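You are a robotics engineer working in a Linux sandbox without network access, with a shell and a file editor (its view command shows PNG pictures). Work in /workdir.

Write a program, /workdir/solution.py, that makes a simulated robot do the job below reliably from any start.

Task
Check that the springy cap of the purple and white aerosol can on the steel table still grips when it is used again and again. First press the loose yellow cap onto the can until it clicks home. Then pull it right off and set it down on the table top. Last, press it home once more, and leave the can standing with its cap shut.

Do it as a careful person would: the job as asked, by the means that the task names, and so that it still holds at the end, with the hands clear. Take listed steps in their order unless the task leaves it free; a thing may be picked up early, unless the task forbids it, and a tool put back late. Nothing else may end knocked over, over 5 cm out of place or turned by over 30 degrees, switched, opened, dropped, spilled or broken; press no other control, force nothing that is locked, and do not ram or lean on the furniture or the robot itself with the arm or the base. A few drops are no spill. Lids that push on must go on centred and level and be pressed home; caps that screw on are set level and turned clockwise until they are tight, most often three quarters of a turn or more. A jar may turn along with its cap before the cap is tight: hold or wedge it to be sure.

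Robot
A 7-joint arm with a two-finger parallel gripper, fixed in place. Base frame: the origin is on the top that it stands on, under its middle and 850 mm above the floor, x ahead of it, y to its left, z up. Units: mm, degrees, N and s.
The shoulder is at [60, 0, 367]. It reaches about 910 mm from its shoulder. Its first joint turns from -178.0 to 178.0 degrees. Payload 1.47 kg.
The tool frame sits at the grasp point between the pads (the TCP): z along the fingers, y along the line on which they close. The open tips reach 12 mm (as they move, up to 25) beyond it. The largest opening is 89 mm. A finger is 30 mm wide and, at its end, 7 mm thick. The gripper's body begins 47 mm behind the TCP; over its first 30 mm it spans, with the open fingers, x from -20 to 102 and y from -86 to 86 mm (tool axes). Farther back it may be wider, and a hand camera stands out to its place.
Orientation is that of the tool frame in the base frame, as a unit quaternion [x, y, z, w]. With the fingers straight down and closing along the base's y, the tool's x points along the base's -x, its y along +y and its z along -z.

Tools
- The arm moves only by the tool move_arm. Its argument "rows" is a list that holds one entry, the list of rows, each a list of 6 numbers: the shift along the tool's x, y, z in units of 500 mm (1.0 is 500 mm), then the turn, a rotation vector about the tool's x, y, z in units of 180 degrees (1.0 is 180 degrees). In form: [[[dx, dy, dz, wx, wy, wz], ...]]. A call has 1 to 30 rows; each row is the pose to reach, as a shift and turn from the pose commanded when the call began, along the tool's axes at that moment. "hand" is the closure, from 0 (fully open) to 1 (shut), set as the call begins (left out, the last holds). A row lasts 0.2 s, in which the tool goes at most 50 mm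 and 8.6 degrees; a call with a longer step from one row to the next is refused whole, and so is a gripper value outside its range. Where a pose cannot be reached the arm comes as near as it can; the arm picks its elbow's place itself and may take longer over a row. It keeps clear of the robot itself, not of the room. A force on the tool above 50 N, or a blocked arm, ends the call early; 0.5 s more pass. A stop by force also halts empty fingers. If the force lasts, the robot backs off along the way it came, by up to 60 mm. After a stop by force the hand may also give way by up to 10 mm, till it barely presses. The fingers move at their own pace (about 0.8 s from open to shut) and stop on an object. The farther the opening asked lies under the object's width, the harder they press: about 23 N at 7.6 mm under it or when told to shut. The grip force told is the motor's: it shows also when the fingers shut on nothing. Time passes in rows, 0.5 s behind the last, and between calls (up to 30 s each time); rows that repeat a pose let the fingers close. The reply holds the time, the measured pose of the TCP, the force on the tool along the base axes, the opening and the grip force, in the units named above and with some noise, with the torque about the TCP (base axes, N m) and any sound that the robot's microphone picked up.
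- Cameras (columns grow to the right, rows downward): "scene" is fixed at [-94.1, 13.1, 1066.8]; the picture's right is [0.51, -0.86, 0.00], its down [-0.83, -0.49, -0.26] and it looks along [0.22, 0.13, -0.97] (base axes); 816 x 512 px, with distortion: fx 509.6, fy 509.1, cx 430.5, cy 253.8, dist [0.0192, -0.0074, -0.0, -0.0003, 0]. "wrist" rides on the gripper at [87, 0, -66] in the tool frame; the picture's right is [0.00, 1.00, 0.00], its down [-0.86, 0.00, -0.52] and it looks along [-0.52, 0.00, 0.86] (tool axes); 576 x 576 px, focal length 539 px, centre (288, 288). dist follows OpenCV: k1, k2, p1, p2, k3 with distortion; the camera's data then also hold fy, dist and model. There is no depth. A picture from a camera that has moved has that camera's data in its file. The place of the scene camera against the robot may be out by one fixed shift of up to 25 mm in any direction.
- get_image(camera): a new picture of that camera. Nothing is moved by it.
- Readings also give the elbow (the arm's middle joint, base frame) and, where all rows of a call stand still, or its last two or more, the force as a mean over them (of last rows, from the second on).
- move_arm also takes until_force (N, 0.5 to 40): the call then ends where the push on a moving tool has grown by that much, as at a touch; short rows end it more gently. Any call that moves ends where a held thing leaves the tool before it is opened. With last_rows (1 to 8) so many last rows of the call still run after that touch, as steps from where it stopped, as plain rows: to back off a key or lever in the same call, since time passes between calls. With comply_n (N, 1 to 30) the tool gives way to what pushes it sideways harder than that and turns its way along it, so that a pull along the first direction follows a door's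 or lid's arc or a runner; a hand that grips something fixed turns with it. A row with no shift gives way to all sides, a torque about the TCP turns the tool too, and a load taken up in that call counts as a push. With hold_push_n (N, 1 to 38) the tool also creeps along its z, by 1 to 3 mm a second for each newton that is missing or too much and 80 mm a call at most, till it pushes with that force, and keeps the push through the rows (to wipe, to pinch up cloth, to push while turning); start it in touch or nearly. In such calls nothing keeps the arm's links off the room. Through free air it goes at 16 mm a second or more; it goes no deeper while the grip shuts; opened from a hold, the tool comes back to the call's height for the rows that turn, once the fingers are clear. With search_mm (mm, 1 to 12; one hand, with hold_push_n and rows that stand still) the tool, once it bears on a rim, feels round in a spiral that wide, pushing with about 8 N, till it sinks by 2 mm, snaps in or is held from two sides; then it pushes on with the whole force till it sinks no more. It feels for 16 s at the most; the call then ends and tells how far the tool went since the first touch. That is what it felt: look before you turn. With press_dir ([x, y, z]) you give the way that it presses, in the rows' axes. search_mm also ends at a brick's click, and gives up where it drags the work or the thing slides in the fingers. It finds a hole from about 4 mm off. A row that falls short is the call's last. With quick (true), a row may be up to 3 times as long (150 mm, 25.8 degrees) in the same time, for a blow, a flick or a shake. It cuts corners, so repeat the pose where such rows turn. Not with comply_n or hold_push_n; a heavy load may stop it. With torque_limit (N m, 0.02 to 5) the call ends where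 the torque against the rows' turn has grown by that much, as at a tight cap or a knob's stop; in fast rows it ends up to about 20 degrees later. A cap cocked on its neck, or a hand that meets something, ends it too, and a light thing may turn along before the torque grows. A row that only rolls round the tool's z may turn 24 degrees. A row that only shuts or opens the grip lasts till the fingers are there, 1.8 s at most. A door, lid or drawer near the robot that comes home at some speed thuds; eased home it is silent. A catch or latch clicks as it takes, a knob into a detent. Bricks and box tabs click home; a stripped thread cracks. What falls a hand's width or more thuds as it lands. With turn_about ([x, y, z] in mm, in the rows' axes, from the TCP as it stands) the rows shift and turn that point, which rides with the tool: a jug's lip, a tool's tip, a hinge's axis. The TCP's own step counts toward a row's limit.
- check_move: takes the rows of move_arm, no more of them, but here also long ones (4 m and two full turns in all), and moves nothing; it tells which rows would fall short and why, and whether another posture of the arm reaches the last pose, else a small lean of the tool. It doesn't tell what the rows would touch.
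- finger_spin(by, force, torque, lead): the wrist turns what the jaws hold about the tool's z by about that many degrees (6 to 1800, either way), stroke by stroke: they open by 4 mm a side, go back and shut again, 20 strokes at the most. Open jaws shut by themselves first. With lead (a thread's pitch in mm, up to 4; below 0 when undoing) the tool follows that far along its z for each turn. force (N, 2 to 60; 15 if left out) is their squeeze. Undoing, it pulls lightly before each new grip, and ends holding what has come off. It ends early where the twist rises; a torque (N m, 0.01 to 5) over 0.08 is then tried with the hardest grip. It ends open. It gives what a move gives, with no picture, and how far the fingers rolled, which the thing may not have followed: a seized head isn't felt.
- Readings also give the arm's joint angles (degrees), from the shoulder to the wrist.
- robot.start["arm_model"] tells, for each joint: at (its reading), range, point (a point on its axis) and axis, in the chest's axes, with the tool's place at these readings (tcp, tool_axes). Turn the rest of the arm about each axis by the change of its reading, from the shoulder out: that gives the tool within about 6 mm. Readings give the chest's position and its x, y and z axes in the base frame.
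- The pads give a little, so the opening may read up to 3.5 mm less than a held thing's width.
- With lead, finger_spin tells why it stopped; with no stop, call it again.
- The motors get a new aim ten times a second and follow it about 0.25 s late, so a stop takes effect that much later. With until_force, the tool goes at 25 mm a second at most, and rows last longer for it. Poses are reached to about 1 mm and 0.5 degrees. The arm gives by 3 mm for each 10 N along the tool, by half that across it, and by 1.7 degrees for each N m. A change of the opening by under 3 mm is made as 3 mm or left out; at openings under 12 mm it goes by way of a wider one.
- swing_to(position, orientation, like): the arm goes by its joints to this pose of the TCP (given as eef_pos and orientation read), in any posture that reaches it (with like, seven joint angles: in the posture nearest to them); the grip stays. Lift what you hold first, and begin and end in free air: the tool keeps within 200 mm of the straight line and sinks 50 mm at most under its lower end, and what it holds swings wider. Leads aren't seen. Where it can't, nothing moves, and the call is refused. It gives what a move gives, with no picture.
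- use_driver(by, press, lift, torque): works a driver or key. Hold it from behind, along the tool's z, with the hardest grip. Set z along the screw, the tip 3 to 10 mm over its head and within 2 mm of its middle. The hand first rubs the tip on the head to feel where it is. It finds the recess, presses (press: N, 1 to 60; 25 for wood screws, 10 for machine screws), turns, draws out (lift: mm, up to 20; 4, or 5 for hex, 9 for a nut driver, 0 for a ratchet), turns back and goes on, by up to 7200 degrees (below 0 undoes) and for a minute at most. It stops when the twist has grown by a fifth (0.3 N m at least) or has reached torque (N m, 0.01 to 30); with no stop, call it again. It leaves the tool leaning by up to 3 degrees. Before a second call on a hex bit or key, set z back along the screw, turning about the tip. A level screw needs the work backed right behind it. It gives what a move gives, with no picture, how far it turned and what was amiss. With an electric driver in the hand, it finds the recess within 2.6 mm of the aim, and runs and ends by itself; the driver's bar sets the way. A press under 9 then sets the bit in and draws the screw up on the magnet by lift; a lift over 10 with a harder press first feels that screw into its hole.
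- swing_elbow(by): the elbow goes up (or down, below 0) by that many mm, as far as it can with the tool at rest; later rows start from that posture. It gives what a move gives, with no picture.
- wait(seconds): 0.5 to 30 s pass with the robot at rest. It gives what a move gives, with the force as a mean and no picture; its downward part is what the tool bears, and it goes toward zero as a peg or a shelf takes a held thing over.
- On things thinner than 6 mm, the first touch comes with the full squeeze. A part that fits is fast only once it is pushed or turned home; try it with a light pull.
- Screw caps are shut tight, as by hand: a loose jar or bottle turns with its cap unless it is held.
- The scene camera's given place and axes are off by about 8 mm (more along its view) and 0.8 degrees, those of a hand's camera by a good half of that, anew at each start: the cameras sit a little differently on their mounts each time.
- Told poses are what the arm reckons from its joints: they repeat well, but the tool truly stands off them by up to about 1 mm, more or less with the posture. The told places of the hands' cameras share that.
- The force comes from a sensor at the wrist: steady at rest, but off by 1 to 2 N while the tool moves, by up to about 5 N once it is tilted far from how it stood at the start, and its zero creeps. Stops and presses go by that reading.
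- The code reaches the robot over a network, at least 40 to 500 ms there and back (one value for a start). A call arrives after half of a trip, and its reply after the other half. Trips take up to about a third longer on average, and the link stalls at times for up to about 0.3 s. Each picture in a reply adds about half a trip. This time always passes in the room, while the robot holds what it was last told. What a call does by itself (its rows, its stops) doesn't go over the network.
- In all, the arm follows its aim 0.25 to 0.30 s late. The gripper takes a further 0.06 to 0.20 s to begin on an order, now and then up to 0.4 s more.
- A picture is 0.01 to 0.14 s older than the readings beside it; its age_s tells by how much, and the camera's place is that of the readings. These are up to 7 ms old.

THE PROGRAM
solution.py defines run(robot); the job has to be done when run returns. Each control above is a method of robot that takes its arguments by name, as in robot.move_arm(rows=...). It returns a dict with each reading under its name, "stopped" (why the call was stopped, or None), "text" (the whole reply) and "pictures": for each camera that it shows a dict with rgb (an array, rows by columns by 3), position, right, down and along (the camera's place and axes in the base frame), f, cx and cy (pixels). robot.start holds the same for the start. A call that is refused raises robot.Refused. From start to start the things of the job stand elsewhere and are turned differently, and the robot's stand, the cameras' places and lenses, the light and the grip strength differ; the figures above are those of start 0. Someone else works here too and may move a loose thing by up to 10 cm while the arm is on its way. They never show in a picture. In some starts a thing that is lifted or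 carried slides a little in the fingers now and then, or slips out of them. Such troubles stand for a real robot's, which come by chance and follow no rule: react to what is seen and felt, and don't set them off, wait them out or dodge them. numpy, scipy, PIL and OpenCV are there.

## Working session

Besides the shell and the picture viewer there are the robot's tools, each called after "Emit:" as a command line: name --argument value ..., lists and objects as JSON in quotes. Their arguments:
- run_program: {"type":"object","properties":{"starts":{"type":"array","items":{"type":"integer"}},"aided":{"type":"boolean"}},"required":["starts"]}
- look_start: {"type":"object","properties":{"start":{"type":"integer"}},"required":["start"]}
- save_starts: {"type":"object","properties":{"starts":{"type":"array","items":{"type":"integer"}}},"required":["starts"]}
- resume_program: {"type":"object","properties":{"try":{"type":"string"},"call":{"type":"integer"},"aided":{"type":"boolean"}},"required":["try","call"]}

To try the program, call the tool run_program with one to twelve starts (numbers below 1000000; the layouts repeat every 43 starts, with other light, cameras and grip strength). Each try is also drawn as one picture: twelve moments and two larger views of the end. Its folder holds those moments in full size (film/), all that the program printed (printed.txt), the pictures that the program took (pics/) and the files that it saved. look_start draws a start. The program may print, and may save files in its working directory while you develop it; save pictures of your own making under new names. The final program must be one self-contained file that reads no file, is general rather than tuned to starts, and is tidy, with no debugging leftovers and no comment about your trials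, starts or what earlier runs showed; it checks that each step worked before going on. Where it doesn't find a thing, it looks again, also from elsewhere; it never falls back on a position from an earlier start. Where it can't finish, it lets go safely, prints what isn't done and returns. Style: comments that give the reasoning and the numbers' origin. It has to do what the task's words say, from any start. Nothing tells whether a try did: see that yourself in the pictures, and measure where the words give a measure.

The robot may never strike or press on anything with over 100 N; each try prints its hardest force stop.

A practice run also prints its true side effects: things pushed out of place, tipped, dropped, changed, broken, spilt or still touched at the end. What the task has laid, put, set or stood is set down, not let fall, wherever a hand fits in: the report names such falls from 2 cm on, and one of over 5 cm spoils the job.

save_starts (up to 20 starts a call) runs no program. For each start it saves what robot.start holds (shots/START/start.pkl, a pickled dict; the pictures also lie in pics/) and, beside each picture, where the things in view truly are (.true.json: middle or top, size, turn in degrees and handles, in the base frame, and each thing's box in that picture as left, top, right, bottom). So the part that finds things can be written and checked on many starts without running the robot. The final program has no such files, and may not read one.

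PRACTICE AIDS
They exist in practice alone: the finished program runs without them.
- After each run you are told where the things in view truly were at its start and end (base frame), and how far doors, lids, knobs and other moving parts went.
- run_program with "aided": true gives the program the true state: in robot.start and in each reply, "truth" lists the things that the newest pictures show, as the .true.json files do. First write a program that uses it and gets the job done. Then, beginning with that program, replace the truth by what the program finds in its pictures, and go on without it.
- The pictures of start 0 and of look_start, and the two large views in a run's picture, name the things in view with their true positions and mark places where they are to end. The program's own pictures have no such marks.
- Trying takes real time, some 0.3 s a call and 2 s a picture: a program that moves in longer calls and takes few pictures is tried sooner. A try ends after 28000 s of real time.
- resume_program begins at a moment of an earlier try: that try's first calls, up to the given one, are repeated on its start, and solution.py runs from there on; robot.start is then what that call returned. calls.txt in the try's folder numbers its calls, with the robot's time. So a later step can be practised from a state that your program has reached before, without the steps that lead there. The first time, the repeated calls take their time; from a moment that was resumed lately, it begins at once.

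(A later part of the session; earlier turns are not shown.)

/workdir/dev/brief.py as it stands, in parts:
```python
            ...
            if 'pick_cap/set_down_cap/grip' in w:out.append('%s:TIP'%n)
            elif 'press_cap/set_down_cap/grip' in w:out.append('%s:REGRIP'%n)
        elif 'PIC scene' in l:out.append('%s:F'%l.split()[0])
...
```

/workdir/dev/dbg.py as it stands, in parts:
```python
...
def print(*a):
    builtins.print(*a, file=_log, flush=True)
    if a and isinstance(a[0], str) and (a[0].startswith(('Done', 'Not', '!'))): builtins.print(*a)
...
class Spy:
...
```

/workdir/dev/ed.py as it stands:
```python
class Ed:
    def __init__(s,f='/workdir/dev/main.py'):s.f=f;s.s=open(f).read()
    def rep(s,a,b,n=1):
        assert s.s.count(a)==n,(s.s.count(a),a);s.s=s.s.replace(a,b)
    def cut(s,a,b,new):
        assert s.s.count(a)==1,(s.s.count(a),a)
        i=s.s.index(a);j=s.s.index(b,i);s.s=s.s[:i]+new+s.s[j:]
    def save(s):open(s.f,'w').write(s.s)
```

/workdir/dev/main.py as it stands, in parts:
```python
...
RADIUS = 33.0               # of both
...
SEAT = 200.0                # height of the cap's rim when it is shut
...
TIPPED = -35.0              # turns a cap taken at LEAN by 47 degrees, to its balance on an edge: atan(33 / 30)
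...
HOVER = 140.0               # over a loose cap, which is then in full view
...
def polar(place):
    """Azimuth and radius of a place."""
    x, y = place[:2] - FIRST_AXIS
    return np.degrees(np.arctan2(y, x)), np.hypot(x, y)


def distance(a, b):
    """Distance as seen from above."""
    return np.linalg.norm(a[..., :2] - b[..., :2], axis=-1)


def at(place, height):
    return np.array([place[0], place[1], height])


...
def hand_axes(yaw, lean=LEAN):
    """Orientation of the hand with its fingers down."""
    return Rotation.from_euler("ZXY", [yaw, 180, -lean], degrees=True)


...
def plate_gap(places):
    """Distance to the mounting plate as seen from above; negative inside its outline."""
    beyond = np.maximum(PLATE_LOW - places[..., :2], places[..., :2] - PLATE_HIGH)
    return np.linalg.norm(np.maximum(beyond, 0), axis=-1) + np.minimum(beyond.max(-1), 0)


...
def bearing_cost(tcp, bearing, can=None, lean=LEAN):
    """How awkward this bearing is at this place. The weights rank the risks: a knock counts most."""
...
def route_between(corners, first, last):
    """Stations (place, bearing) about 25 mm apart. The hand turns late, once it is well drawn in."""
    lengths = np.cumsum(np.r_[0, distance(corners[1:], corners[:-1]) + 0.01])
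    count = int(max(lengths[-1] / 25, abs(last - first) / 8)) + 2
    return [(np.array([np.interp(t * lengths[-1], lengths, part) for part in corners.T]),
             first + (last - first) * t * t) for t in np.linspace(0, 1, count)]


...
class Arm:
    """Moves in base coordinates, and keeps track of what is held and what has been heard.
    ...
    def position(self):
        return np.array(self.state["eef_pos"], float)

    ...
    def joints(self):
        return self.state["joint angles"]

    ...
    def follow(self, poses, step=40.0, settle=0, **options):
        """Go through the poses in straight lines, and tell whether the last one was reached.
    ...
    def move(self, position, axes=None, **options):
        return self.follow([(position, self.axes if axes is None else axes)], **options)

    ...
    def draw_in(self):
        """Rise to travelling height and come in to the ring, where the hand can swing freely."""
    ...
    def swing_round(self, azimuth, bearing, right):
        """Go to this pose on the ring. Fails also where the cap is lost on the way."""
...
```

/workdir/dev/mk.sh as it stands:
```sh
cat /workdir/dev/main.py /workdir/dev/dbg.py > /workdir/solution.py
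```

Emit:
run_program --starts '[0,2,3,6,9,11,19,26,27,28,15,33]' --aided true

```text
start 0: the program ran to its end; ended at 134 s after 63 calls; force stops 0; side effects: none; picture: runs/109_start0/film.png
truly, at the start (base frame, mm): aerosol can middle [201.0, 187.0, 115.0], turned -8.0 degrees; white hand towel middle [170.0, 393.0, 272.0], its own corners [[105.0, 456.0, 73.0], [242.0, 331.0, 75.0], [246.0, 331.0, 107.0], [112.0, 464.0, 107.0]], 5% lying open; lever of the door to the golf den middle [460.0, -42.0, 92.0], turned to -0.0 degrees (shut 0.0, open 40.0)
truly, at the end (base frame, mm): aerosol can middle [201.0, 187.0, 115.0], turned -8.0 degrees; white hand towel middle [169.0, 393.0, 272.0], its own corners [[102.0, 456.0, 73.0], [242.0, 333.0, 75.0], [246.0, 332.0, 106.0], [110.0, 463.0, 107.0]], 5% lying open; lid middle [57.0, 269.0, 30.0], turned 127.0 degrees
truly, parts that move: lever of the door to the golf den turns from 0 (shut) to 40 (open) degrees: -0 at the start, -0 to -0 on the way, -0 at the end; cold lever of the sink tap turns from 0 (shut) to 80 (open) degrees: 0 at the start, 0 to 0 on the way, 0 at the end
! laid [-1. -0.  0.] [ 96. 313.]
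! stands [0. 0. 1.] [ 91. 267.]

start 2: the program ran to its end; ended at 183 s after 89 calls; force stops 0; side effects: none; picture: runs/109_start2/film.png
truly, at the start (base frame, mm): aerosol can middle [169.0, 177.0, 115.0], turned -68.0 degrees; lid middle [92.0, 304.0, 30.0], turned -45.0 degrees; lever of the door to the golf den middle [496.0, -7.0, 92.0], turned to -0.0 degrees (shut 0.0, open 40.0); nail brush middle [212.0, 354.0, 15.0], turned -45.0 degrees; white hand towel middle [205.0, 428.0, 272.0], its own corners [[141.0, 491.0, 73.0], [278.0, 367.0, 75.0], [281.0, 366.0, 107.0], [148.0, 499.0, 107.0]], 5% lying open
truly, at the end (base frame, mm): aerosol can middle [169.0, 177.0, 115.0], turned -68.0 degrees; white hand towel middle [205.0, 428.0, 272.0], its own corners [[141.0, 491.0, 73.0], [278.0, 367.0, 75.0], [281.0, 366.0, 107.0], [148.0, 499.0, 107.0]], 5% lying open; lid middle [115.0, 299.0, 30.0], turned 126.0 degrees; nail brush middle [212.0, 354.0, 15.0], turned -45.0 degrees
truly, parts that move: lever of the door to the golf den turns from 0 (shut) to 40 (open) degrees: -0 at the start, -0 to -0 on the way, -0 at the end
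! laid [-1.  -0.1 -0. ] [ 91. 326.]
! stands [-0. -0.  1.] [ 80. 305.]

start 3: the program ran to its end; ended at 263 s after 119 calls; force stops 0; side effects: none; picture: runs/109_start3/film.png
truly, at the start (base frame, mm): aerosol can middle [402.0, 220.0, 115.0], turned -66.0 degrees; white hand towel middle [240.0, 393.0, 272.0], its own corners [[176.0, 456.0, 73.0], [313.0, 332.0, 75.0], [317.0, 331.0, 107.0], [183.0, 464.0, 107.0]], 5% lying open; lid middle [127.0, 269.0, 30.0], turned -45.0 degrees; nail brush middle [247.0, 318.0, 15.0], turned -45.0 degrees
truly, at the end (base frame, mm): aerosol can middle [402.0, 220.0, 115.0], turned -66.0 degrees; white hand towel middle [240.0, 393.0, 272.0], its own corners [[174.0, 457.0, 73.0], [312.0, 333.0, 75.0], [316.0, 332.0, 106.0], [181.0, 464.0, 108.0]], 5% lying open; nail brush middle [247.0, 318.0, 15.0], turned -45.0 degrees
truly, parts that move: cold lever of the sink tap turns from 0 (shut) to 80 (open) degrees: 0 at the start, 0 to 0 on the way, 0 at the end; lever of the door to the golf den turns from 0 (shut) to 40 (open) degrees: -0 at the start, -0 to -0 on the way, -0 at the end
! laid [-1.  0.  0.] [ 85. 337.]
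! stands [0. 0. 1.] [ 79. 275.]

start 6: the program ran to its end; ended at 180 s after 87 calls; force stops 0; side effects: none; picture: runs/109_start6/film.png
truly, at the start (base frame, mm): aerosol can middle [263.0, 233.0, 115.0], turned 166.0 degrees; white hand towel middle [170.0, 393.0, 272.0], its own corners [[105.0, 456.0, 73.0], [242.0, 331.0, 75.0], [246.0, 331.0, 107.0], [112.0, 464.0, 107.0]], 5% lying open; lid middle [56.0, 269.0, 30.0], turned -45.0 degrees; nail brush middle [177.0, 318.0, 15.0], turned -45.0 degrees
truly, at the end (base frame, mm): aerosol can middle [263.0, 233.0, 115.0], turned 166.0 degrees; white hand towel middle [169.0, 393.0, 272.0], its own corners [[103.0, 456.0, 73.0], [241.0, 331.0, 74.0], [245.0, 332.0, 106.0], [110.0, 463.0, 107.0]], 5% lying open; nail brush middle [185.0, 324.0, 15.0], turned -58.0 degrees
! laid [ 0.  0. -1.] [ 96. 318.]
! laid [ 1. -0.  0.] [ 89. 309.]
! stands [ 0. -0.  1.] [ 91. 268.]

start 9: the program ran to its end; ended at 229 s after 107 calls; force stops 0; side effects: none; picture: runs/109_start9/film.png
truly, at the start (base frame, mm): aerosol can middle [355.0, 144.0, 115.0], turned -163.0 degrees; white hand towel middle [240.0, 393.0, 272.0], its own corners [[175.0, 457.0, 73.0], [312.0, 332.0, 75.0], [316.0, 331.0, 106.0], [182.0, 464.0, 107.0]], 5% lying open; lid middle [127.0, 269.0, 30.0], turned -45.0 degrees
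truly, at the end (base frame, mm): aerosol can middle [355.0, 144.0, 115.0], turned -163.0 degrees; white hand towel middle [240.0, 393.0, 272.0], its own corners [[175.0, 456.0, 73.0], [313.0, 333.0, 74.0], [318.0, 333.0, 106.0], [182.0, 464.0, 108.0]], 5% lying open; nail brush middle [254.0, 323.0, 15.0], turned -52.0 degrees
truly, parts that move: lever of the door to the golf den turns from 0 (shut) to 40 (open) degrees: -0 at the start, -0 to -0 on the way, -0 at the end
! laid [-1.  -0.2 -0. ] [ 69. 314.]
! stands [-0.  0.  1.] [ 76. 276.]

start 11: the program ran to its end; ended at 217 s after 103 calls; force stops 0; side effects: none; picture: runs/109_start11/film.png
truly, at the start (base frame, mm): aerosol can middle [197.0, 220.0, 115.0], turned 36.0 degrees; white hand towel middle [240.0, 393.0, 272.0], its own corners [[176.0, 456.0, 73.0], [313.0, 332.0, 75.0], [317.0, 331.0, 107.0], [183.0, 464.0, 107.0]], 5% lying open; lever of the door to the golf den middle [531.0, -42.0, 92.0], turned to -0.0 degrees (shut 0.0, open 40.0); nail brush middle [247.0, 318.0, 15.0], turned -45.0 degrees
truly, at the end (base frame, mm): aerosol can middle [197.0, 220.0, 115.0], turned 36.0 degrees; white hand towel middle [240.0, 393.0, 272.0], its own corners [[176.0, 456.0, 73.0], [313.0, 332.0, 75.0], [317.0, 331.0, 107.0], [183.0, 464.0, 107.0]], 5% lying open; lid middle [126.0, 267.0, 30.0], turned 25.0 degrees
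truly, parts that move: lever of the door to the golf den turns from 0 (shut) to 40 (open) degrees: -0 at the start, -0 to -0 on the way, -0 at the end; cold lever of the sink tap turns from 0 (shut) to 80 (open) degrees: 0 at the start, 0 to 0 on the way, 0 at the end
! laid [-1.  -0.1 -0. ] [103. 314.]
! stands [0. 0. 1.] [ 76. 273.]

start 19: the program ran to its end; ended at 191 s after 82 calls; force stops 0; side effects: none; picture: runs/109_start19/film.png
truly, at the start (base frame, mm): aerosol can middle [230.0, 190.0, 115.0], turned -138.0 degrees; white hand towel middle [240.0, 393.0, 272.0], its own corners [[176.0, 456.0, 73.0], [313.0, 332.0, 75.0], [317.0, 331.0, 107.0], [183.0, 464.0, 107.0]], 5% lying open; paper roll of the paper towel holder middle [201.0, 393.0, 826.0], turned to 0.0 degrees (shut 0.0, open 360.0)
truly, at the end (base frame, mm): aerosol can middle [230.0, 190.0, 115.0], turned -138.0 degrees; white hand towel middle [240.0, 393.0, 272.0], its own corners [[174.0, 455.0, 73.0], [311.0, 329.0, 74.0], [314.0, 330.0, 106.0], [180.0, 462.0, 107.0]], 5% lying open; lid middle [127.0, 269.0, 30.0], turned 9.0 degrees; nail brush middle [247.0, 318.0, 15.0], turned -45.0 degrees
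truly, parts that move: paper roll of the paper towel holder turns from 0 (shut) to 360 (open) degrees: 0 at the start, 0 to 0 on the way, 0 at the end; lever of the door to the golf den turns from 0 (shut) to 40 (open) degrees: -0 at the start, -0 to -0 on the way, -0 at the end
! laid [-0.8 -0.5  0. ] [ 74. 293.]
! stands [ 0. -0.  1.] [ 76. 279.]

start 26: the program ran to its end; ended at 193 s after 102 calls; force stops 0; side effects: none; picture: runs/109_start26/film.png
truly, at the start (base frame, mm): aerosol can middle [348.0, 204.0, 115.0], turned -36.0 degrees; white hand towel middle [276.0, 357.0, 272.0], its own corners [[211.0, 421.0, 73.0], [348.0, 296.0, 75.0], [352.0, 295.0, 107.0], [218.0, 428.0, 107.0]], 5% lying open; lid middle [163.0, 233.0, 30.0], turned -45.0 degrees; nail brush middle [283.0, 283.0, 15.0], turned -45.0 degrees
truly, at the end (base frame, mm): aerosol can middle [348.0, 204.0, 115.0], turned -36.0 degrees; steel side table top [122.0, 118.0, 0.0], turned -45.0 degrees; white hand towel middle [275.0, 358.0, 272.0], its own corners [[208.0, 420.0, 73.0], [347.0, 296.0, 74.0], [351.0, 297.0, 106.0], [215.0, 428.0, 108.0]], 5% lying open; lid middle [173.0, 247.0, 30.0], turned -72.0 degrees; nail brush middle [291.0, 283.0, 15.0], turned -51.0 degrees
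! laid [-1.  -0.3  0. ] [ 67. 302.]
! stands [ 0. -0.  1.] [ 66. 274.]

start 27: the program ran to its end; ended at 129 s after 63 calls; force stops 0; side effects: none; picture: runs/109_start27/film.png
truly, at the start (base frame, mm): aerosol can middle [393.0, 232.0, 115.0], turned 107.0 degrees; white hand towel middle [275.0, 357.0, 272.0], its own corners [[211.0, 421.0, 73.0], [348.0, 296.0, 75.0], [352.0, 296.0, 106.0], [218.0, 429.0, 107.0]], 5% lying open; paper roll of the paper towel holder middle [236.0, 358.0, 826.0], turned to 0.0 degrees (shut 0.0, open 360.0); lid middle [163.0, 233.0, 30.0], turned -45.0 degrees; nail brush middle [283.0, 283.0, 15.0], turned -45.0 degrees
truly, at the end (base frame, mm): aerosol can middle [393.0, 232.0, 115.0], turned 107.0 degrees; white hand towel middle [275.0, 358.0, 272.0], its own corners [[208.0, 421.0, 73.0], [348.0, 298.0, 74.0], [351.0, 297.0, 106.0], [216.0, 428.0, 108.0]], 5% lying open; lid middle [174.0, 242.0, 30.0], turned -108.0 degrees; nail brush middle [283.0, 284.0, 15.0], turned -47.0 degrees
truly, parts that move: paper roll of the paper towel holder turns from 0 (shut) to 360 (open) degrees: 0 at the start, 0 to 0 on the way, 0 at the end
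! laid [0.9 0.4 0. ] [ 70. 315.]
! stands [0. 0. 1.] [ 64. 270.]

start 28: the program ran to its end; ended at 136 s after 66 calls; force stops 0; side effects: none; picture: runs/109_start28/film.png
truly, at the start (base frame, mm): aerosol can middle [286.0, 162.0, 115.0], turned -105.0 degrees; white hand towel middle [205.0, 428.0, 272.0], its own corners [[140.0, 492.0, 73.0], [277.0, 367.0, 75.0], [281.0, 366.0, 107.0], [147.0, 499.0, 107.0]], 5% lying open; lid middle [92.0, 304.0, 30.0], turned -45.0 degrees
truly, at the end (base frame, mm): aerosol can middle [286.0, 162.0, 115.0], turned -105.0 degrees; white hand towel middle [205.0, 428.0, 272.0], its own corners [[140.0, 492.0, 73.0], [277.0, 367.0, 75.0], [281.0, 366.0, 107.0], [147.0, 499.0, 107.0]], 5% lying open; lid middle [91.0, 305.0, 30.0], turned 132.0 degrees; nail brush middle [212.0, 354.0, 15.0], turned -45.0 degrees
truly, parts that move: lever of the door to the golf den turns from 0 (shut) to 40 (open) degrees: -0 at the start, -0 to -0 on the way, -0 at the end
! laid [-1. -0. -0.] [ 92. 316.]
! stands [ 0. -0.  1.] [ 85. 310.]

start 15: the program ran to its end; ended at 142 s after 70 calls; force stops 0; side effects: none; picture: runs/109_start15/film.png
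truly, at the start (base frame, mm): aerosol can middle [29.0, -193.0, 115.0], turned -131.0 degrees; white hand towel middle [157.0, -398.0, 272.0], its own corners [[248.0, -397.0, 73.0], [63.0, -405.0, 75.0], [60.0, -407.0, 106.0], [248.0, -407.0, 107.0]], 5% lying open; lid middle [150.0, -230.0, 30.0], turned 180.0 degrees; nail brush middle [100.0, -350.0, 15.0], turned 180.0 degrees
truly, at the end (base frame, mm): aerosol can middle [29.0, -193.0, 115.0], turned -131.0 degrees; steel side table top [97.0, -120.0, 0.0], turned 180.0 degrees; white hand towel middle [157.0, -398.0, 272.0], its own corners [[248.0, -397.0, 73.0], [63.0, -405.0, 75.0], [60.0, -407.0, 106.0], [248.0, -407.0, 107.0]], 5% lying open; lid middle [151.0, -228.0, 30.0], turned 68.0 degrees; nail brush middle [100.0, -350.0, 15.0], turned 180.0 degrees
truly, parts that move: lever of the door to the golf den turns from 0 (shut) to 40 (open) degrees: -0 at the start, -0 to -0 on the way, -0 at the end; cold lever of the sink tap turns from 0 (shut) to 80 (open) degrees: 0 at the start, 0 to 0 on the way, 0 at the end
! laid [ 0.7  0.7 -0. ] [-41. 240.]
! stands [0. 0. 1.] [-69. 244.]

start 33: the program ran to its end; ended at 153 s after 66 calls; force stops 0; side effects: none; picture: runs/109_start33/film.png
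truly, at the start (base frame, mm): aerosol can middle [341.0, 194.0, 115.0], turned 100.0 degrees; lever of the door to the golf den middle [531.0, -42.0, 92.0], turned to -0.0 degrees (shut 0.0, open 40.0); white hand towel middle [240.0, 393.0, 272.0], its own corners [[176.0, 456.0, 73.0], [313.0, 332.0, 75.0], [317.0, 331.0, 107.0], [183.0, 464.0, 107.0]], 5% lying open
truly, at the end (base frame, mm): aerosol can middle [341.0, 194.0, 115.0], turned 100.0 degrees; white hand towel middle [240.0, 393.0, 272.0], its own corners [[175.0, 457.0, 73.0], [313.0, 333.0, 75.0], [317.0, 332.0, 106.0], [182.0, 464.0, 107.0]], 5% lying open; nail brush middle [247.0, 318.0, 15.0], turned -45.0 degrees
truly, parts that move: lever of the door to the golf den turns from 0 (shut) to 40 (open) degrees: -0 at the start, -0 to -0 on the way, -0 at the end; cold lever of the sink tap turns from 0 (shut) to 80 (open) degrees: 0 at the start, 0 to 0 on the way, 0 at the end
! laid [-1.   0.1 -0. ] [ 85. 328.]
! stands [-0.  0.  1.] [ 77. 281.]
```

```bash
cd /workdir; cp dev/main_v8.py solution.py; python3 dev/brief.py 109 | cut -c1-1000 | sed 's/tiptest\///g;s/put_cap_on_table\///g'; for d in runs/109_*; do echo $d; grep "set_down_cap/grip \|swing_elbow" $d/log.txt | sed 's/.*grip //; s/F \[[^]]*\]//; s/w .* g [0-9.]* //' | cut -c1-150; done; for d in runs/109_*; do echo -n "$d min elbow z: "; grep -o "E \[[^]]*\]" $d/log.txt | tr -d 'E[]' | sort -k3 -n | head -2 | tr '\n' '|'; echo; done
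```

```text
109_start0 t 134 pics 9 1:F ! laid [-1. -0.  0.] [ 96. 313.] 40:TIP ! stands [0. 0. 1.] [ 91. 267.]
109_start11 t 217 pics 18 1:F 3:REF 4:REF 5:REF 6:F 9:F 12:F 15:F ! laid [-1.  -0.1 -0. ] [103. 314.] 52:TIP 71:STOP@pick_cap/set_down_cap 74:TIP 79:SHORT@pick_cap/raise_elbow/swing_elbow ! stands [0. 0. 1.] [ 76. 273.]
109_start15 t 142 pics 11 1:F 5:F 21:STOP@set_down_cap ! laid [ 0.7  0.7 -0. ] [-41. 240.] ^ ^ 47:TIP ! stands [0. 0. 1.] [-69. 244.]
109_start19 t 191 pics 11 1:F ! laid [-0.8 -0.5  0. ] [ 74. 293.] 39:TIP 59:TIP ! stands [ 0. -0.  1.] [ 76. 279.]
109_start2 t 183 pics 12 1:F ! laid [-1.  -0.1 -0. ] [ 91. 326.] 40:STOP@pick_cap/set_down_cap 41:TIP 61:TIP ! stands [-0. -0.  1.] [ 80. 305.]
109_start26 t 193 pics 13 1:F 18:STOP@set_down_cap ! laid [-1.  -0.3  0. ] [ 67. 302.] 39:TIP 59:TIP 79:TIP ! stands [ 0. -0.  1.] [ 66. 274.]
109_start27 t 129 pics 11 1:F 14:LOST@set_down_cap/lower_cap/go_over/draw_in 19:F ! laid [0.9 0.4 0. ] [ 70. 315.] 38:TIP ! stands [0. 0. 1.] [ 64. 270.]
109_start28 t 136 pics 11 1:F 5:F ! laid [-1. -0. -0.] [ 92. 316.] 43:TIP ! stands [ 0. -0.  1.] [ 85. 310.]
109_start3 t 263 pics 16 1:F 18:STOP@set_down_cap ! laid [-1.  0.  0.] [ 85. 337.] 36:LOST@pick_cap/set_down_cap/lower_cap/carry_low 38:TIP 50:LOST@pick_cap/grasp_cap/take_cap/grip 58:TIP 71:LOST@pick_cap/grasp_cap/take_cap/grip 72:LOST@pick_cap/grasp_cap/take_cap 73:LOST@pick_cap/grasp_cap/take_cap 76:F 87:LOST@pick_cap/grasp_cap/take_cap/grip 94:TIP ! stands [0. 0. 1.] [ 79. 275.]
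109_start33 t 152 pics 11 1:F 5:F ! laid [-1.   0.1 -0. ] [ 85. 328.] 43:TIP ! stands [-0.  0.  1.] [ 77. 281.]
109_start6 t 180 pics 11 1:F ! laid [ 0.  0. -1.] [ 96. 318.] ! laid [ 1. -0.  0.] [ 89. 309.] 64:TIP ! stands [ 0. -0.  1.] [ 91. 268.]
109_start9 t 229 pics 15 1:F 5:F ! laid [-1.  -0.2 -0. ] [ 69. 314.] 42:TIP 62:TIP 82:TIP ! stands [-0.  0.  1.] [ 76. 276.]
runs/109_start0
[ 34.3 318.   35.4]  [110  28   0 142 -59  40 165] E [110 182 603]  
[ 35.7 316.6  34. ]  [110  28  -1 143 -59  39 166] E [110 181 603]  
[ 56.9 267.1  32.2]  [ 92  19  -1 157   1  16  -1] E [ 92 146 626]  
runs/109_start11
[  7.3 314.6  35.3]  [110  27   5 142 -61  41 166] E [111 181 603]  
[  8.2 315.3  33.7]  [108  28   6 142 -62  42 167] E [110 183 602]  
72 t149 tiptest/put_cap_on_table/pick_cap/set_down_cap/swing_elbo[ 83  31  29 142 -72  52 172] E [ 91 191 596]  
[  9.6 314.8  34.7]  [ 84  32  29 141 -72  53 173] E [ 92 196 591]  
79 t162 tiptest/put_cap_on_table/pick_cap/raise_elbow/swing_elbo[-79  56 166 160   1  76  88] E [-75 215 573]  ['out of reach, approached as far as th
[128.  266.1  33.6]  [  9  40  56 150 -73  43  26] E [ 21 216 572]  
runs/109_start15
[ 238.4 -170.6   34.7]  [-22  22  -3 155 -68  35 175] E [-23 159 619]  
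[ 240.  -169.4   34. ]  [ -9  23 -14 155 -62  31 172] E [-13 162 616]  
[ 148.4 -229.3   32.7]  [-82  18   8 160 -74  15  -7] E [-79 141 629]  
runs/109_start19
[148.7 301.9  36.9]  [108  43   1 160  53 -46  32] E [108 238 546]  
[149.2 301.1  36.7]  [109  42   0 160  52 -45  33] E [109 236 548]  
[148.6 301.3  33.5]  [108  44   1 160  52 -46  33] E [108 240 543]  
[126.1 270.7  32.4]  [ 73  20   2 155  -3  17   3] E [ 74 150 624]  
runs/109_start2
[ 65.4 314.3  37.7]  [114  26  -9 147 -66  34 165] E [111 174 609]  
[ 85.4 316.6  59.5]  [124  22 -23 150 -62  31 157] E [117 154 622]  
[ 66.2 315.6  34.4]  [113  26  -8 146 -67  34 165] E [110 177 607]  
[116.2 301.7  75.3]  [ 73  13   6 151  -3  28   2] E [ 76 117 641]  
runs/109_start26
[199.5 289.3  41.2]  [  90   22  -12  152 -109   29  173] E [ 85 159 618]  
[185.5 285.1  40.3]  [  97   23  -17  153 -107   27  175] E [ 92 160 618]  
[184.3 285.4  47.5]  [ 107   22  -26  154 -105   24  174] E [ 98 157 620]  
[185.2 285.9  33.1]  [  87   24   -8  153 -110   30  176] E [ 84 165 615]  
[170.4 247.4  32.5]  [ 57  19   9 158  36  12  19] E [ 60 146 626]  
runs/109_start27
[178.9 241.2 251.6]  [ 63 -25   1 152   0  64  -2] E [-118   75  655]  
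[263.1 166.5  38.1]  [  22   21   -1  156   84   36 -175] E [ 22 153 622]  
[173.4 244.3  32.6]  [ 63  19   2 157  -1  16   2] E [ 64 146 626]  
runs/109_start28
[ 66.1 317.1  38.7]  [116  26 -10 145 -59  35 163] E [113 177 607]  
[ 67.  316.9  34.9]  [113  27  -8 145 -61  36 164] E [111 179 604]  
[ 92.6 307.9  32.4]  [ 80  22   3 150  -5  20   3] E [ 81 160 618]  
runs/109_start3
[106.  316.2  42. ]  [116  26 -18 148 -65  30 162] E [111 172 610]  
[112.8 316.1  82.7]  [ 84  12  -5 150  16  28  18] E [ 81 113 642]  
[ 93.2 316.8  48. ]  [110  23 -10 147 -64  35 162] E [107 164 615]  
[ 93.  317.1  33.2]  [114  27 -14 146 -64  32 164] E [110 180 604]  
[126.8 266.3  32.8]  [ 75  20   1 156  -3  16   0] E [ 75 148 626]  
runs/109_start33
[102.8 318.1  38.1]  [115  27 -16 146 -62  31 161] E [110 177 606]  
[104.1 317.2  35. ]  [114  27 -16 146 -64  32 163] E [110 179 604]  
[127.8 271.9  31.9]  [ 69  20   5 155  -8  17   5] E [ 71 152 623]  
runs/109_start6
[ 34.2 316.2  33.4]  [110  27   0 143 -60  39 166] E [110 181 603]  
[ 72.6 317.2  46.3]  [116  24 -12 146 -58  34 161] E [112 169 613]  
[ 72.9 317.8  34. ]  [113  27  -9 144 -60  35 163] E [110 180 604]  
[ 55.9 267.2  32.6]  [ 84  19   5 157  -7  16   6] E [ 86 146 626]  
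runs/109_start9
[181.9 288.   35. ]  [  92   24  -10  152 -108   30  175] E [ 88 165 615]  
[102.9 318.1  42.1]  [118  26 -19 147 -60  30 160] E [112 173 609]  
[103.6 317.2  45.9]  [113  24 -15 147 -63  32 162] E [108 167 613]  
[104.7 317.3  34.6]  [113  27 -15 146 -64  32 163] E [109 180 604]  
[126.9 267.2  33.1]  [ 74  20   1 156  -2  16   1] E [ 75 147 626]  
runs/109_start0 min elbow z:  -145  239  544| -145  239  545|
runs/109_start11 min elbow z:  -106  269  495| -43 258 516|
runs/109_start15 min elbow z:   86 225 563|  86 225 563|
runs/109_start19 min elbow z:  108 240 543| 108 240 543|
runs/109_start2 min elbow z:  -175  243  540| -144  229  559|
runs/109_start26 min elbow z:  -122  221  567| -160  216  571|
runs/109_start27 min elbow z:  -88 224 563| -116  218  570|
runs/109_start28 min elbow z:  -144  229  557| -141  226  561|
runs/109_start3 min elbow z:  -131  240  542| -140  226  561|
runs/109_start33 min elbow z:  -113  272  488| -146  223  565|
runs/109_start6 min elbow z:  -142  234  551| -145  227  560|
runs/109_start9 min elbow z:  -146  224  564| -160  218  570|
```

```bash
cd /workdir/dev; sh mk.sh; awk 'length>120' main.py
```

```text
(no output)
```

Emit:
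run_program --starts '[14,81,116,103,98,83,73,120]' --aided true

```text
start 14: the program ran to its end; ended at 186 s after 109 calls; force stops 0; side effects: none; picture: runs/110_start14/film.png
truly, at the start (base frame, mm): aerosol can middle [171.0, -175.0, 115.0], turned -139.0 degrees; steel side table top [170.0, -53.0, 0.0], turned -90.0 degrees; white hand towel middle [448.0, 7.0, 272.0], its own corners [[447.0, 98.0, 73.0], [456.0, -87.0, 75.0], [458.0, -90.0, 107.0], [457.0, 98.0, 107.0]], 5% lying open; lid middle [280.0, 0.0, 30.0], turned -90.0 degrees; nail brush middle [400.0, -50.0, 15.0], turned -90.0 degrees
truly, at the end (base frame, mm): aerosol can middle [170.0, -174.0, 115.0], turned -140.0 degrees; lid middle [170.0, -174.0, 230.0], turned 147.0 degrees; white hand towel middle [448.0, 7.0, 272.0], its own corners [[447.0, 98.0, 73.0], [456.0, -87.0, 75.0], [458.0, -90.0, 107.0], [457.0, 98.0, 107.0]], 5% lying open
truly, parts that move: cold lever of the sink tap turns from 0 (shut) to 80 (open) degrees: 0 at the start, 0 to 0 on the way, 0 at the end; lever of the door to the golf den turns from 0 (shut) to 40 (open) degrees: -0 at the start, -0 to -0 on the way, -0 at the end
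Done: the cap clicked home, came off, was set down and clicked home again.

start 81: the program ran to its end; ended at 81 s after 37 calls; force stops 0; side effects: tile foam can tipped; tile foam can was pushed out of place; picture: runs/110_start81/film.png
truly, at the start (base frame, mm): aerosol can middle [22.0, -213.0, 115.0], turned -10.0 degrees; steel side table top [83.0, -158.0, 0.0], turned -135.0 degrees; white hand towel middle [322.0, -311.0, 272.0], its own corners [[385.0, -247.0, 73.0], [261.0, -384.0, 75.0], [260.0, -387.0, 107.0], [393.0, -254.0, 107.0]], 5% lying open; lid middle [198.0, -198.0, 30.0], turned -135.0 degrees; nail brush middle [247.0, -318.0, 15.0], turned -135.0 degrees
truly, at the end (base frame, mm): aerosol can middle [166.0, -204.0, 33.0], turned -90.0 degrees; steel side table top [83.0, -158.0, 0.0], turned -135.0 degrees; white hand towel middle [322.0, -311.0, 272.0], its own corners [[385.0, -247.0, 73.0], [261.0, -384.0, 75.0], [260.0, -387.0, 107.0], [393.0, -254.0, 107.0]], 5% lying open; lid middle [111.0, -357.0, 30.0], turned 102.0 degrees; nail brush middle [247.0, -318.0, 15.0], turned -135.0 degrees
truly, parts that move: lever of the door to the golf den turns from 0 (shut) to 40 (open) degrees: -0 at the start, -0 to -0 on the way, -0 at the end
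Not done: press the cap home; pull the cap off; set the cap down; press the cap home again; leave the can shut in its place (there is no room to set the cap down).

start 116: the program ran to its end; ended at 225 s after 141 calls; force stops 0; side effects: none; picture: runs/110_start116/film.png
truly, at the start (base frame, mm): aerosol can middle [338.0, -132.0, 115.0], turned -146.0 degrees; white hand towel middle [398.0, 109.0, 272.0], its own corners [[396.0, 201.0, 73.0], [406.0, 15.0, 74.0], [408.0, 12.0, 106.0], [407.0, 201.0, 108.0]], 5% lying open; paper roll of the paper towel holder middle [370.0, 135.0, 826.0], turned to 0.0 degrees (shut 0.0, open 360.0)
truly, at the end (base frame, mm): aerosol can middle [336.0, -130.0, 115.0], turned -148.0 degrees; lid middle [336.0, -130.0, 230.0], turned 24.0 degrees; white hand towel middle [398.0, 108.0, 272.0], its own corners [[396.0, 200.0, 73.0], [406.0, 14.0, 75.0], [408.0, 11.0, 106.0], [406.0, 199.0, 107.0]], 5% lying open; nail brush middle [350.0, 50.0, 15.0], turned -90.0 degrees; lever of the door to the golf den middle [295.0, -405.0, 92.0], turned to -0.0 degrees (shut 0.0, open 40.0)
truly, parts that move: paper roll of the paper towel holder turns from 0 (shut) to 360 (open) degrees: 0 at the start, 0 to 0 on the way, 0 at the end; lever of the door to the golf den turns from 0 (shut) to 40 (open) degrees: -0 at the start, -0 to -0 on the way, -0 at the end
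Done: the cap clicked home, came off, was set down and clicked home again.

start 103: the program ran to its end; ended at 187 s after 102 calls; force stops 0; side effects: none; picture: runs/110_start103/film.png
truly, at the start (base frame, mm): aerosol can middle [331.0, 202.0, 115.0], turned 33.0 degrees; white hand towel middle [240.0, 393.0, 272.0], its own corners [[176.0, 456.0, 73.0], [313.0, 332.0, 75.0], [317.0, 331.0, 107.0], [183.0, 464.0, 107.0]], 5% lying open; lid middle [127.0, 269.0, 30.0], turned -45.0 degrees; nail brush middle [247.0, 318.0, 15.0], turned -45.0 degrees
truly, at the end (base frame, mm): aerosol can middle [330.0, 202.0, 115.0], turned 30.0 degrees; lid middle [330.0, 202.0, 230.0], turned 94.0 degrees; white hand towel middle [240.0, 393.0, 272.0], its own corners [[176.0, 456.0, 73.0], [313.0, 332.0, 75.0], [317.0, 331.0, 107.0], [183.0, 464.0, 107.0]], 5% lying open; nail brush middle [247.0, 318.0, 15.0], turned -45.0 degrees; lever of the door to the golf den middle [531.0, -42.0, 92.0], turned to -0.0 degrees (shut 0.0, open 40.0)
truly, parts that move: lever of the door to the golf den turns from 0 (shut) to 40 (open) degrees: -0 at the start, -0 to -0 on the way, -0 at the end
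Done: the cap clicked home, came off, was set down and clicked home again.

start 98: the program ran to its end; ended at 295 s after 158 calls; force stops 0; side effects: none; picture: runs/110_start98/film.png
truly, at the start (base frame, mm): aerosol can middle [366.0, -81.0, 115.0], turned 130.0 degrees; white hand towel middle [398.0, 108.0, 272.0], its own corners [[397.0, 198.0, 73.0], [406.0, 13.0, 75.0], [408.0, 10.0, 107.0], [407.0, 198.0, 107.0]], 5% lying open; lever of the door to the golf den middle [296.0, -405.0, 92.0], turned to -0.0 degrees (shut 0.0, open 40.0)
truly, at the end (base frame, mm): aerosol can middle [368.0, -75.0, 115.0], turned 129.0 degrees; lid middle [368.0, -75.0, 230.0], turned 34.0 degrees; white hand towel middle [398.0, 108.0, 272.0], its own corners [[397.0, 198.0, 73.0], [405.0, 13.0, 75.0], [407.0, 10.0, 106.0], [407.0, 199.0, 107.0]], 5% lying open; nail brush middle [350.0, 50.0, 15.0], turned -90.0 degrees; lever of the door to the golf den middle [296.0, -405.0, 92.0], turned to -0.0 degrees (shut 0.0, open 40.0)
truly, parts that move: lever of the door to the golf den turns from 0 (shut) to 40 (open) degrees: -0 at the start, -0 to -0 on the way, -0 at the end; paper roll of the paper towel holder turns from 0 (shut) to 360 (open) degrees: 0 at the start, 0 to 0 on the way, 0 at the end
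Done: the cap clicked home, came off, was set down and clicked home again.

start 83: the program ran to its end; ended at 213 s after 143 calls; force stops 0; side effects: none; picture: runs/110_start83/film.png
truly, at the start (base frame, mm): aerosol can middle [344.0, -89.0, 115.0], turned -112.0 degrees; white hand towel middle [398.0, 108.0, 272.0], its own corners [[397.0, 198.0, 73.0], [406.0, 13.0, 75.0], [408.0, 10.0, 107.0], [407.0, 198.0, 107.0]], 5% lying open; lever of the door to the golf den middle [296.0, -405.0, 92.0], turned to -0.0 degrees (shut 0.0, open 40.0)
truly, at the end (base frame, mm): aerosol can middle [344.0, -88.0, 115.0], turned -114.0 degrees; lid middle [344.0, -88.0, 230.0], turned 31.0 degrees; white hand towel middle [398.0, 108.0, 272.0], its own corners [[396.0, 199.0, 73.0], [406.0, 14.0, 75.0], [409.0, 11.0, 106.0], [406.0, 200.0, 108.0]], 5% lying open; nail brush middle [350.0, 50.0, 15.0], turned -90.0 degrees
truly, parts that move: lever of the door to the golf den turns from 0 (shut) to 40 (open) degrees: -0 at the start, -0 to -0 on the way, -0 at the end
Done: the cap clicked home, came off, was set down and clicked home again.

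start 73: the program ran to its end; ended at 587 s after 298 calls; force stops 0; side effects: none; picture: runs/110_start73/film.png
truly, at the start (base frame, mm): aerosol can middle [338.0, -132.0, 115.0], turned -146.0 degrees; white hand towel middle [398.0, 107.0, 272.0], its own corners [[397.0, 198.0, 73.0], [406.0, 13.0, 75.0], [408.0, 10.0, 107.0], [407.0, 198.0, 107.0]], 5% lying open
truly, at the end (base frame, mm): aerosol can middle [337.0, -135.0, 115.0], turned -145.0 degrees; lid middle [337.0, -135.0, 230.0], turned 128.0 degrees; white hand towel middle [398.0, 109.0, 272.0], its own corners [[391.0, 201.0, 73.0], [404.0, 14.0, 74.0], [407.0, 12.0, 106.0], [402.0, 200.0, 108.0]], 5% lying open; nail brush middle [354.0, 48.0, 15.0], turned -88.0 degrees; lever of the door to the golf den middle [295.0, -405.0, 92.0], turned to -0.0 degrees (shut 0.0, open 40.0)
truly, parts that move: lever of the door to the golf den turns from 0 (shut) to 40 (open) degrees: -0 at the start, -0 to -0 on the way, -0 at the end
Done: the cap clicked home, came off, was set down and clicked home again.

start 120: the program ran to its end; ended at 176 s after 105 calls; force stops 0; side effects: none; picture: runs/110_start120/film.png
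truly, at the start (base frame, mm): aerosol can middle [128.0, -172.0, 115.0], turned -3.0 degrees; steel side table top [153.0, -87.0, 0.0], turned -135.0 degrees; white hand towel middle [393.0, -240.0, 272.0], its own corners [[456.0, -174.0, 73.0], [334.0, -313.0, 75.0], [333.0, -317.0, 106.0], [463.0, -181.0, 108.0]], 5% lying open; nail brush middle [318.0, -247.0, 15.0], turned -135.0 degrees; lid middle [269.0, -127.0, 30.0], turned -135.0 degrees
truly, at the end (base frame, mm): aerosol can middle [128.0, -171.0, 115.0], turned -3.0 degrees; lid middle [128.0, -171.0, 230.0], turned 67.0 degrees; white hand towel middle [393.0, -240.0, 272.0], its own corners [[456.0, -174.0, 73.0], [334.0, -313.0, 75.0], [333.0, -317.0, 106.0], [463.0, -181.0, 108.0]], 5% lying open; nail brush middle [318.0, -247.0, 15.0], turned -135.0 degrees
truly, parts that move: lever of the door to the golf den turns from 0 (shut) to 40 (open) degrees: -0 at the start, -0 to -0 on the way, -0 at the end
Done: the cap clicked home, came off, was set down and clicked home again.
```

```bash
cd /workdir; cp dev/main_v8.py solution.py; python3 dev/brief.py 110 | cut -c1-1200 | sed 's/put_cap_on_table\///g'; cat runs/110_start81/log.txt | sed 's/press_cap\///; s/out of reach, approached as far as the arm can//' | cut -c1-270
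```

```text
110_start103 t 187 pics 20 1:F 5:F 17:LOST@press_cap/go_over/draw_in 38:PRESS+ 53:pop@carry_can[286, 170, 246] 83:PRESS+ Done
110_start116 t 225 pics 17 1:F 5:F 24:PRESS+ 69:pop@rub2 99:PRESS+ Done
110_start120 t 176 pics 16 1:F 5:F 9:REF 10:REF ^ ^ 30:PRESS+ 55:pop@rub2 83:PRESS+ Done
110_start14 t 186 pics 18 1:F ^ ^ 9:F 30:PRESS+ 57:pop@rub3 87:PRESS+ Done
110_start73 t 587 pics 40 1:F 4:F 17:thud@swing_to[242, 88, 321] 17:LOST@press_cap/go_over/swing_to 38:TIP 57:TIP 76:TIP 99:PRESS+ 148:pop@rub4 156:thud@lower_cap[230, 102, 141] 156:LOST@set_down_cap/lower_cap 176:TIP 195:TIP 206:STOP@pick_cap/grasp_cap/take_cap 207:F 217:STOP@pick_cap/grasp_cap/take_cap 218:F 256:PRESS+ Done
110_start81 t 81 pics 8 1:F 6:CHE Not done: press the cap home; pull the cap off; set the cap down; press the cap home again; leave the can shut in its place (there is no room to set the cap dow 35:STOP@give_up/let_go
110_start83 t 213 pics 16 1:F 5:F ^ ^ 28:PRESS+ 74:pop@rub3 102:PRESS+ Done
110_start98 t 295 pics 19 1:F ^ ^ 9:F 30:PRESS+ 77:pop@rub3 107:PRESS+ Done
1 survey/find PIC scene [('aer', [22.0, -213.0, 115.0], 0), ('lid', [198.0, -198.0, 30.0], 0)]
2 t3 survey/find/draw_in [ 200.  -190.   319.9] F [-0.1  0.2 -0.1] w 88.8 g 0.0  E [ 93 224 563]  
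3 t5 survey/find/swing_to [-101.9 -141.1  319.6] F [ 0.   0.2 -0.5] w 88.8 g 0.0 [-149  -54   -2  159   10   77   76] E [ 32 205 583]  
4 survey/find/note PIC wrist [('aer', [22.0, -213.0, 115.0], 0), ('lid', [198.0, -198.0, 30.0], 0)]
     can [  21.3 -217.4   -5.9] [0.1 0.3] sup [0.9 0.3 0.8 1.  1.  0.5 0.5 0.8]
     seated None
     cap [ 196.7 -203.1   -7. ] [-0.  0.] sup [0.2 1.  1.  1. ]
5 t11 pick_cap/grasp_cap/go_over/swing_to [ 173.4 -168.8  319.7] F [-0.1 -0.2  0. ] w 88.8 g 0.0 [-87 -63  32 158  17  83 -87] E [ 86 244 538]  
6 pick_cap/grasp_cap/go_over/reaches CHECK would fall short: row 5 (row 5: the arm would meet the robot's body; short by 82.0 mm and 0.0 degrees; another posture of the arm 
7 t15 pick_cap/grasp_cap/go_over/swing_to [ 169.  -161.9  320. ] F [ 0.3 -0.5  0.2] w 88.8 g 0.0 [-89 -54  17 156  20  88  28] E [ 87 208 579]  
9 t17 pick_cap/grasp_cap/go_over [ 196.9 -202.8  270.1] F [ 0.1 -0.5  0.6] w 88.8 g 0.1 [-90 -39  24 156  24  72  29] E [ 82 149 624]  
10 t23 pick_cap/grasp_cap [ 196.2 -203.1  140.3] F [ 0.2 -0.4  0.5] w 88.8 g 0.0 [-91 -16  32 166  29  39  26] E [ 53  48 661]  
11 pick_cap/grasp_cap/note PIC wrist [('aer', [22.0, -213.0, 115.0], 0), ('lid', [198.0, -198.0, 30.0], 0)]
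     can None
     cap [ 200.6 -194.2   -7.9] [-0.  0.] sup [0.2 0.5 1.  0.9]
12 t28 pick_cap/grasp_cap/take_cap [ 200.6 -195.1   94.5] F [ 0.1 -0.5  0.4] w 88.8 g 0.0 [-90  -2  34 168  28  24  28] E [-47  43 662]  
13 t31 pick_cap/grasp_cap/take_cap [ 199.9 -194.1   33. ] F [ 0.3 -0.5  0.4] w 88.8 g 0.1 [-86  18  25 166  10   5  38] E [-77 140 630]  
14 t34 pick_cap/grasp_cap/take_cap/grip [ 200.  -194.2   33.2] F [ 0.2 -0.4  1.2] w 60.8 g 4.8 [-86  18  25 166  11   5  38] E [-77 140 630]  
15 t35 pick_cap/grasp_cap/take_cap [ 201.1 -193.6   77.6] F [ 0.1 -0.5  0.3] w 60.8 g 4.4 [-96   3  39 168  24  18  31] E [-66  67 657]  
16 t38 go_over/draw_in [ 174.3 -159.5  319.7] F [ 0.1 -0.2  0.5] w 60.8 g 4.9 [-90 -55  19 156  22  88  28] E [ 85 211 577]  
17 t40 go_over/swing_to [  24.6 -197.2  320.4] F [ 0.1 -0.2  0. ] w 60.8 g 4.2 [-110  -52   -2  158    9   82   53] E [ 71 199 588]  
19 t42 go_over [   6.6 -221.1  305.2] F [-0.1  0.  -0.2] w 60.8 g 4.3 [-110  -44   -3  156    8   75   51] E [ 71 167 613]  
20 line_up PIC wrist [('aer', [22.0, -213.0, 115.0], 0), ('lid', [3.0, -222.0, 290.0], 2)]
     held [   4.9 -222.5  257.4] [-2.3 -0.5] sup [1.  0.9 0.  1. ]
     can [  26.1 -213.8   -5. ] [-0.3  0.1] sup [0.5 0.4 0.8 0.6 1.  1.  0.8 0.9]
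21 t45 line_up [  27.5 -211.9  260.4] F [0.1 0.  0. ] w 64.4 g 13.2  E [ 73 174 609]  
22 line_up PIC wrist [('aer', [22.0, -213.0, 115.0], 0), ('lid', [23.0, -213.0, 247.0], 3)]
     held None
     can [  26.7 -213.3   -5.8] [-0.4  0.1] sup [0.1 0.4 0.8 0.7 1.  1.  0.7 0.9]
24 t54 set_down_cap/lower_cap/carry_low [ 201.  -193.5  260.4] F [ 0.1 -0.3  0.4] w 64.4 g 13.9  E [ 98 141 629]  
25 set_down_cap/lower_cap PIC wrist [('aer', [166.0, -214.0, 33.0], 90), ('lid', [199.0, -198.0, 246.0], 3)]
     held [ 202.1 -192.9  210.3] [-1.5 -2.8] sup [0.9 1.  0.  1. ]
26 t63 set_down_cap/lower_cap [ 199.5 -195.2  108.7] F [ 0.3 -0.5  0.5] w 64.4 g 14.7  E [-30  22 664] stopped in row 8: the force on the tool changed by as much as wa 
28 t66 set_down_cap/lower_cap/carry_low [ 167.5 -213.2  108.7] F [ 0.4 -0.6  0.6] w 64.4 g 14.4  E [-53  30 663]  
29 set_down_cap/lower_cap PIC wrist [('aer', [166.0, -204.0, 33.0], 90), ('lid', [170.0, -218.0, 96.0], 1)]
     held [ 169.4 -212.9   59.1] [ 0.1 -1.8] sup [0.9 1.  0.  1. ]
30 t68 set_down_cap/lower_cap [ 167.5 -214.7  107.1] F [ 0.1 -0.5  0.5] w 60.8 g 4.4  E [-56  32 663] stopped in row 1: the force on the tool changed by as much as wa 
32 t71 set_down_cap/lower_cap/carry_low [ 132.4 -227.7  108. ] F [ 0.3 -0.3  0.4] w 60.8 g 4.6  E [-65  28 663]  
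33 set_down_cap/lower_cap PIC wrist [('aer', [166.0, -200.0, 33.0], 90), ('lid', [135.0, -232.0, 97.0], 2)]
     held [ 134.6 -228.7   63.7] [ 1.1 -2. ] sup [0.7 0.9 0.  1. ]
34 t74 set_down_cap/lower_cap [ 130.8 -229.    87.5] F [ 1.2 -0.9  1.7] w 60.8 g 4.8  E [-72  59 659] stopped in row 2: the force on the tool changed by as much as wa 
Not done: press the cap home; pull the cap off; set the cap down; press the cap home again; leave the can shut in its place (there is no room to set the cap down).
35 t76 give_up/let_go [ 130.4 -229.3   87.5] F [-0.3 -1.3  2.4] w 60.8 g 4.5  E [-73  59 659] stopped in row 2: the force on the tool changed by as much as wa 
36 t78 give_up/let_go/grip [ 130.4 -228.3   86.7] F [ 0.1 -0.7  1. ] w 88.8 g 0.0  E [-72  59 659]  
37 t81 draw_in [ 114.1 -173.1  320.4] F [ 0.4 -0.5  0.9] w 88.8 g 0.1  E [ 91 200 588]  
```

View /workdir/runs/110_start81/film.png

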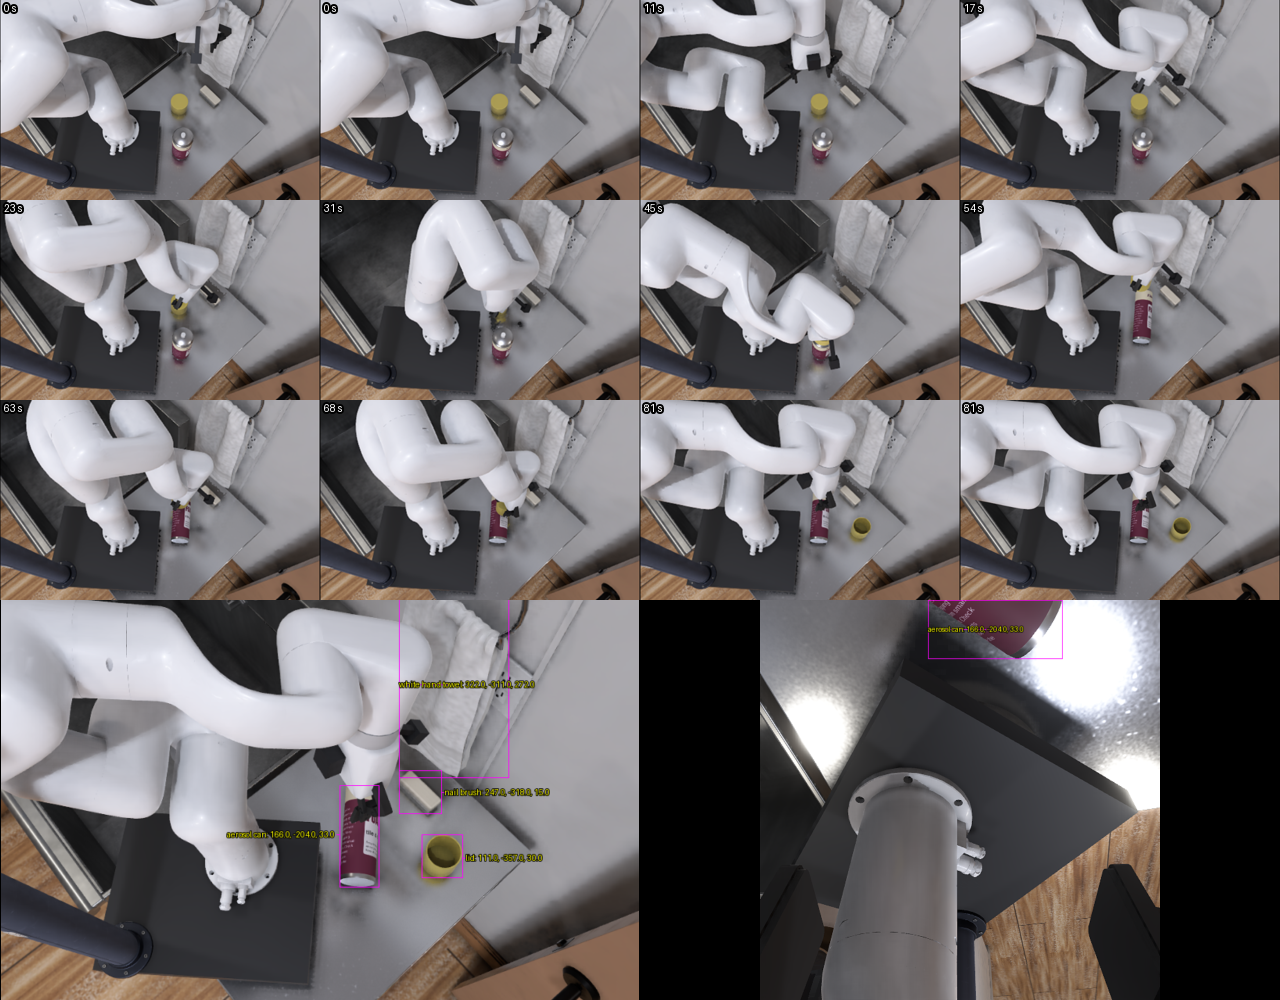

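```bash
cd /workdir/dev; python3 - <<'E'
from ed import Ed
e=Ed()
e.cut('''        """Bring a cap that is still near the table straight''','''            poses = [(at(place, height), hand_axes(polar(place)[0] + bearing, arm.lean))''','''        """Bring a cap that is still near the table straight over `tcp`, so that it cannot fall far.

        The cap has to keep 15 mm from plate and can, or what it has at an end of the way. For the hand
        the way must be hardly tighter than its ends; a cost of 30 stands for about 4 mm.
        """
        arm, height = self.arm, self.arm.position[2]
        line = np.linspace(arm.position, tcp, 30)
        gaps = plate_gap(line) - RADIUS, distance(line, self.can) - 2 * RADIUS
        if height > SEAT or arm.sprawls or any(gap.min() < min(15, gap[0], gap[-1]) - 1 for gap in gaps):
            return False
        for last in bearings:
            route = route_between(line[[0, -1], :2], arm.bearing, last)
            tight = [bearing_cost(at(place, height), bearing, self.can, arm.lean) for place, bearing in route]
''')
e.rep('''        if arm.holding and lean == TIPPED:
            arm.move(*entry, step=25)
''','''        if arm.holding:
            arm.move(*entry, step=25)
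''')
e.rep('''self.follow(poses) or self.position[2] > HOVER or radius > 260:
                return
            # The arm is folded too tightly for the wrist to get past the shoulder's height: give it room.
''','''self.follow(poses) or self.joints[3] < 177:
                return
            # The elbow is at its limit of 181 degrees, and the wrist cannot get past the shoulder: give it room.
''')
e.save()
E
cat > probe_up.py <<'E'


def run(robot):
    arm = Arm(Spy(robot))
    arm.draw_in()
    builtins.print(arm.position, arm.joints, arm.state['elbow'])
    builtins.print(arm.swing_round(-30, 90, False), arm.position, arm.joints, arm.state['elbow'])
E
cat main.py dbg.py probe_up.py > ../solution.py; sed -n 1,20p ../runs/107_start120/calls.txt
```

```text
1 0.1 s get_image
2 2.7 s move_arm
3 4.1 s swing_to
4 4.2 s get_image
5 4.8 s get_image
6 6.1 s swing_to
7 6.3 s get_image
8 9.3 s swing_to
9 11.7 s swing_to
10 14.7 s swing_to
11 16.9 s swing_to
12 18.9 s swing_to
13 21.1 s move_arm
14 26.1 s move_arm
15 27.9 s move_arm
16 28.8 s move_arm
17 29.7 s move_arm
18 29.8 s check_move
19 30.7 s move_arm
20 30.9 s check_move
```

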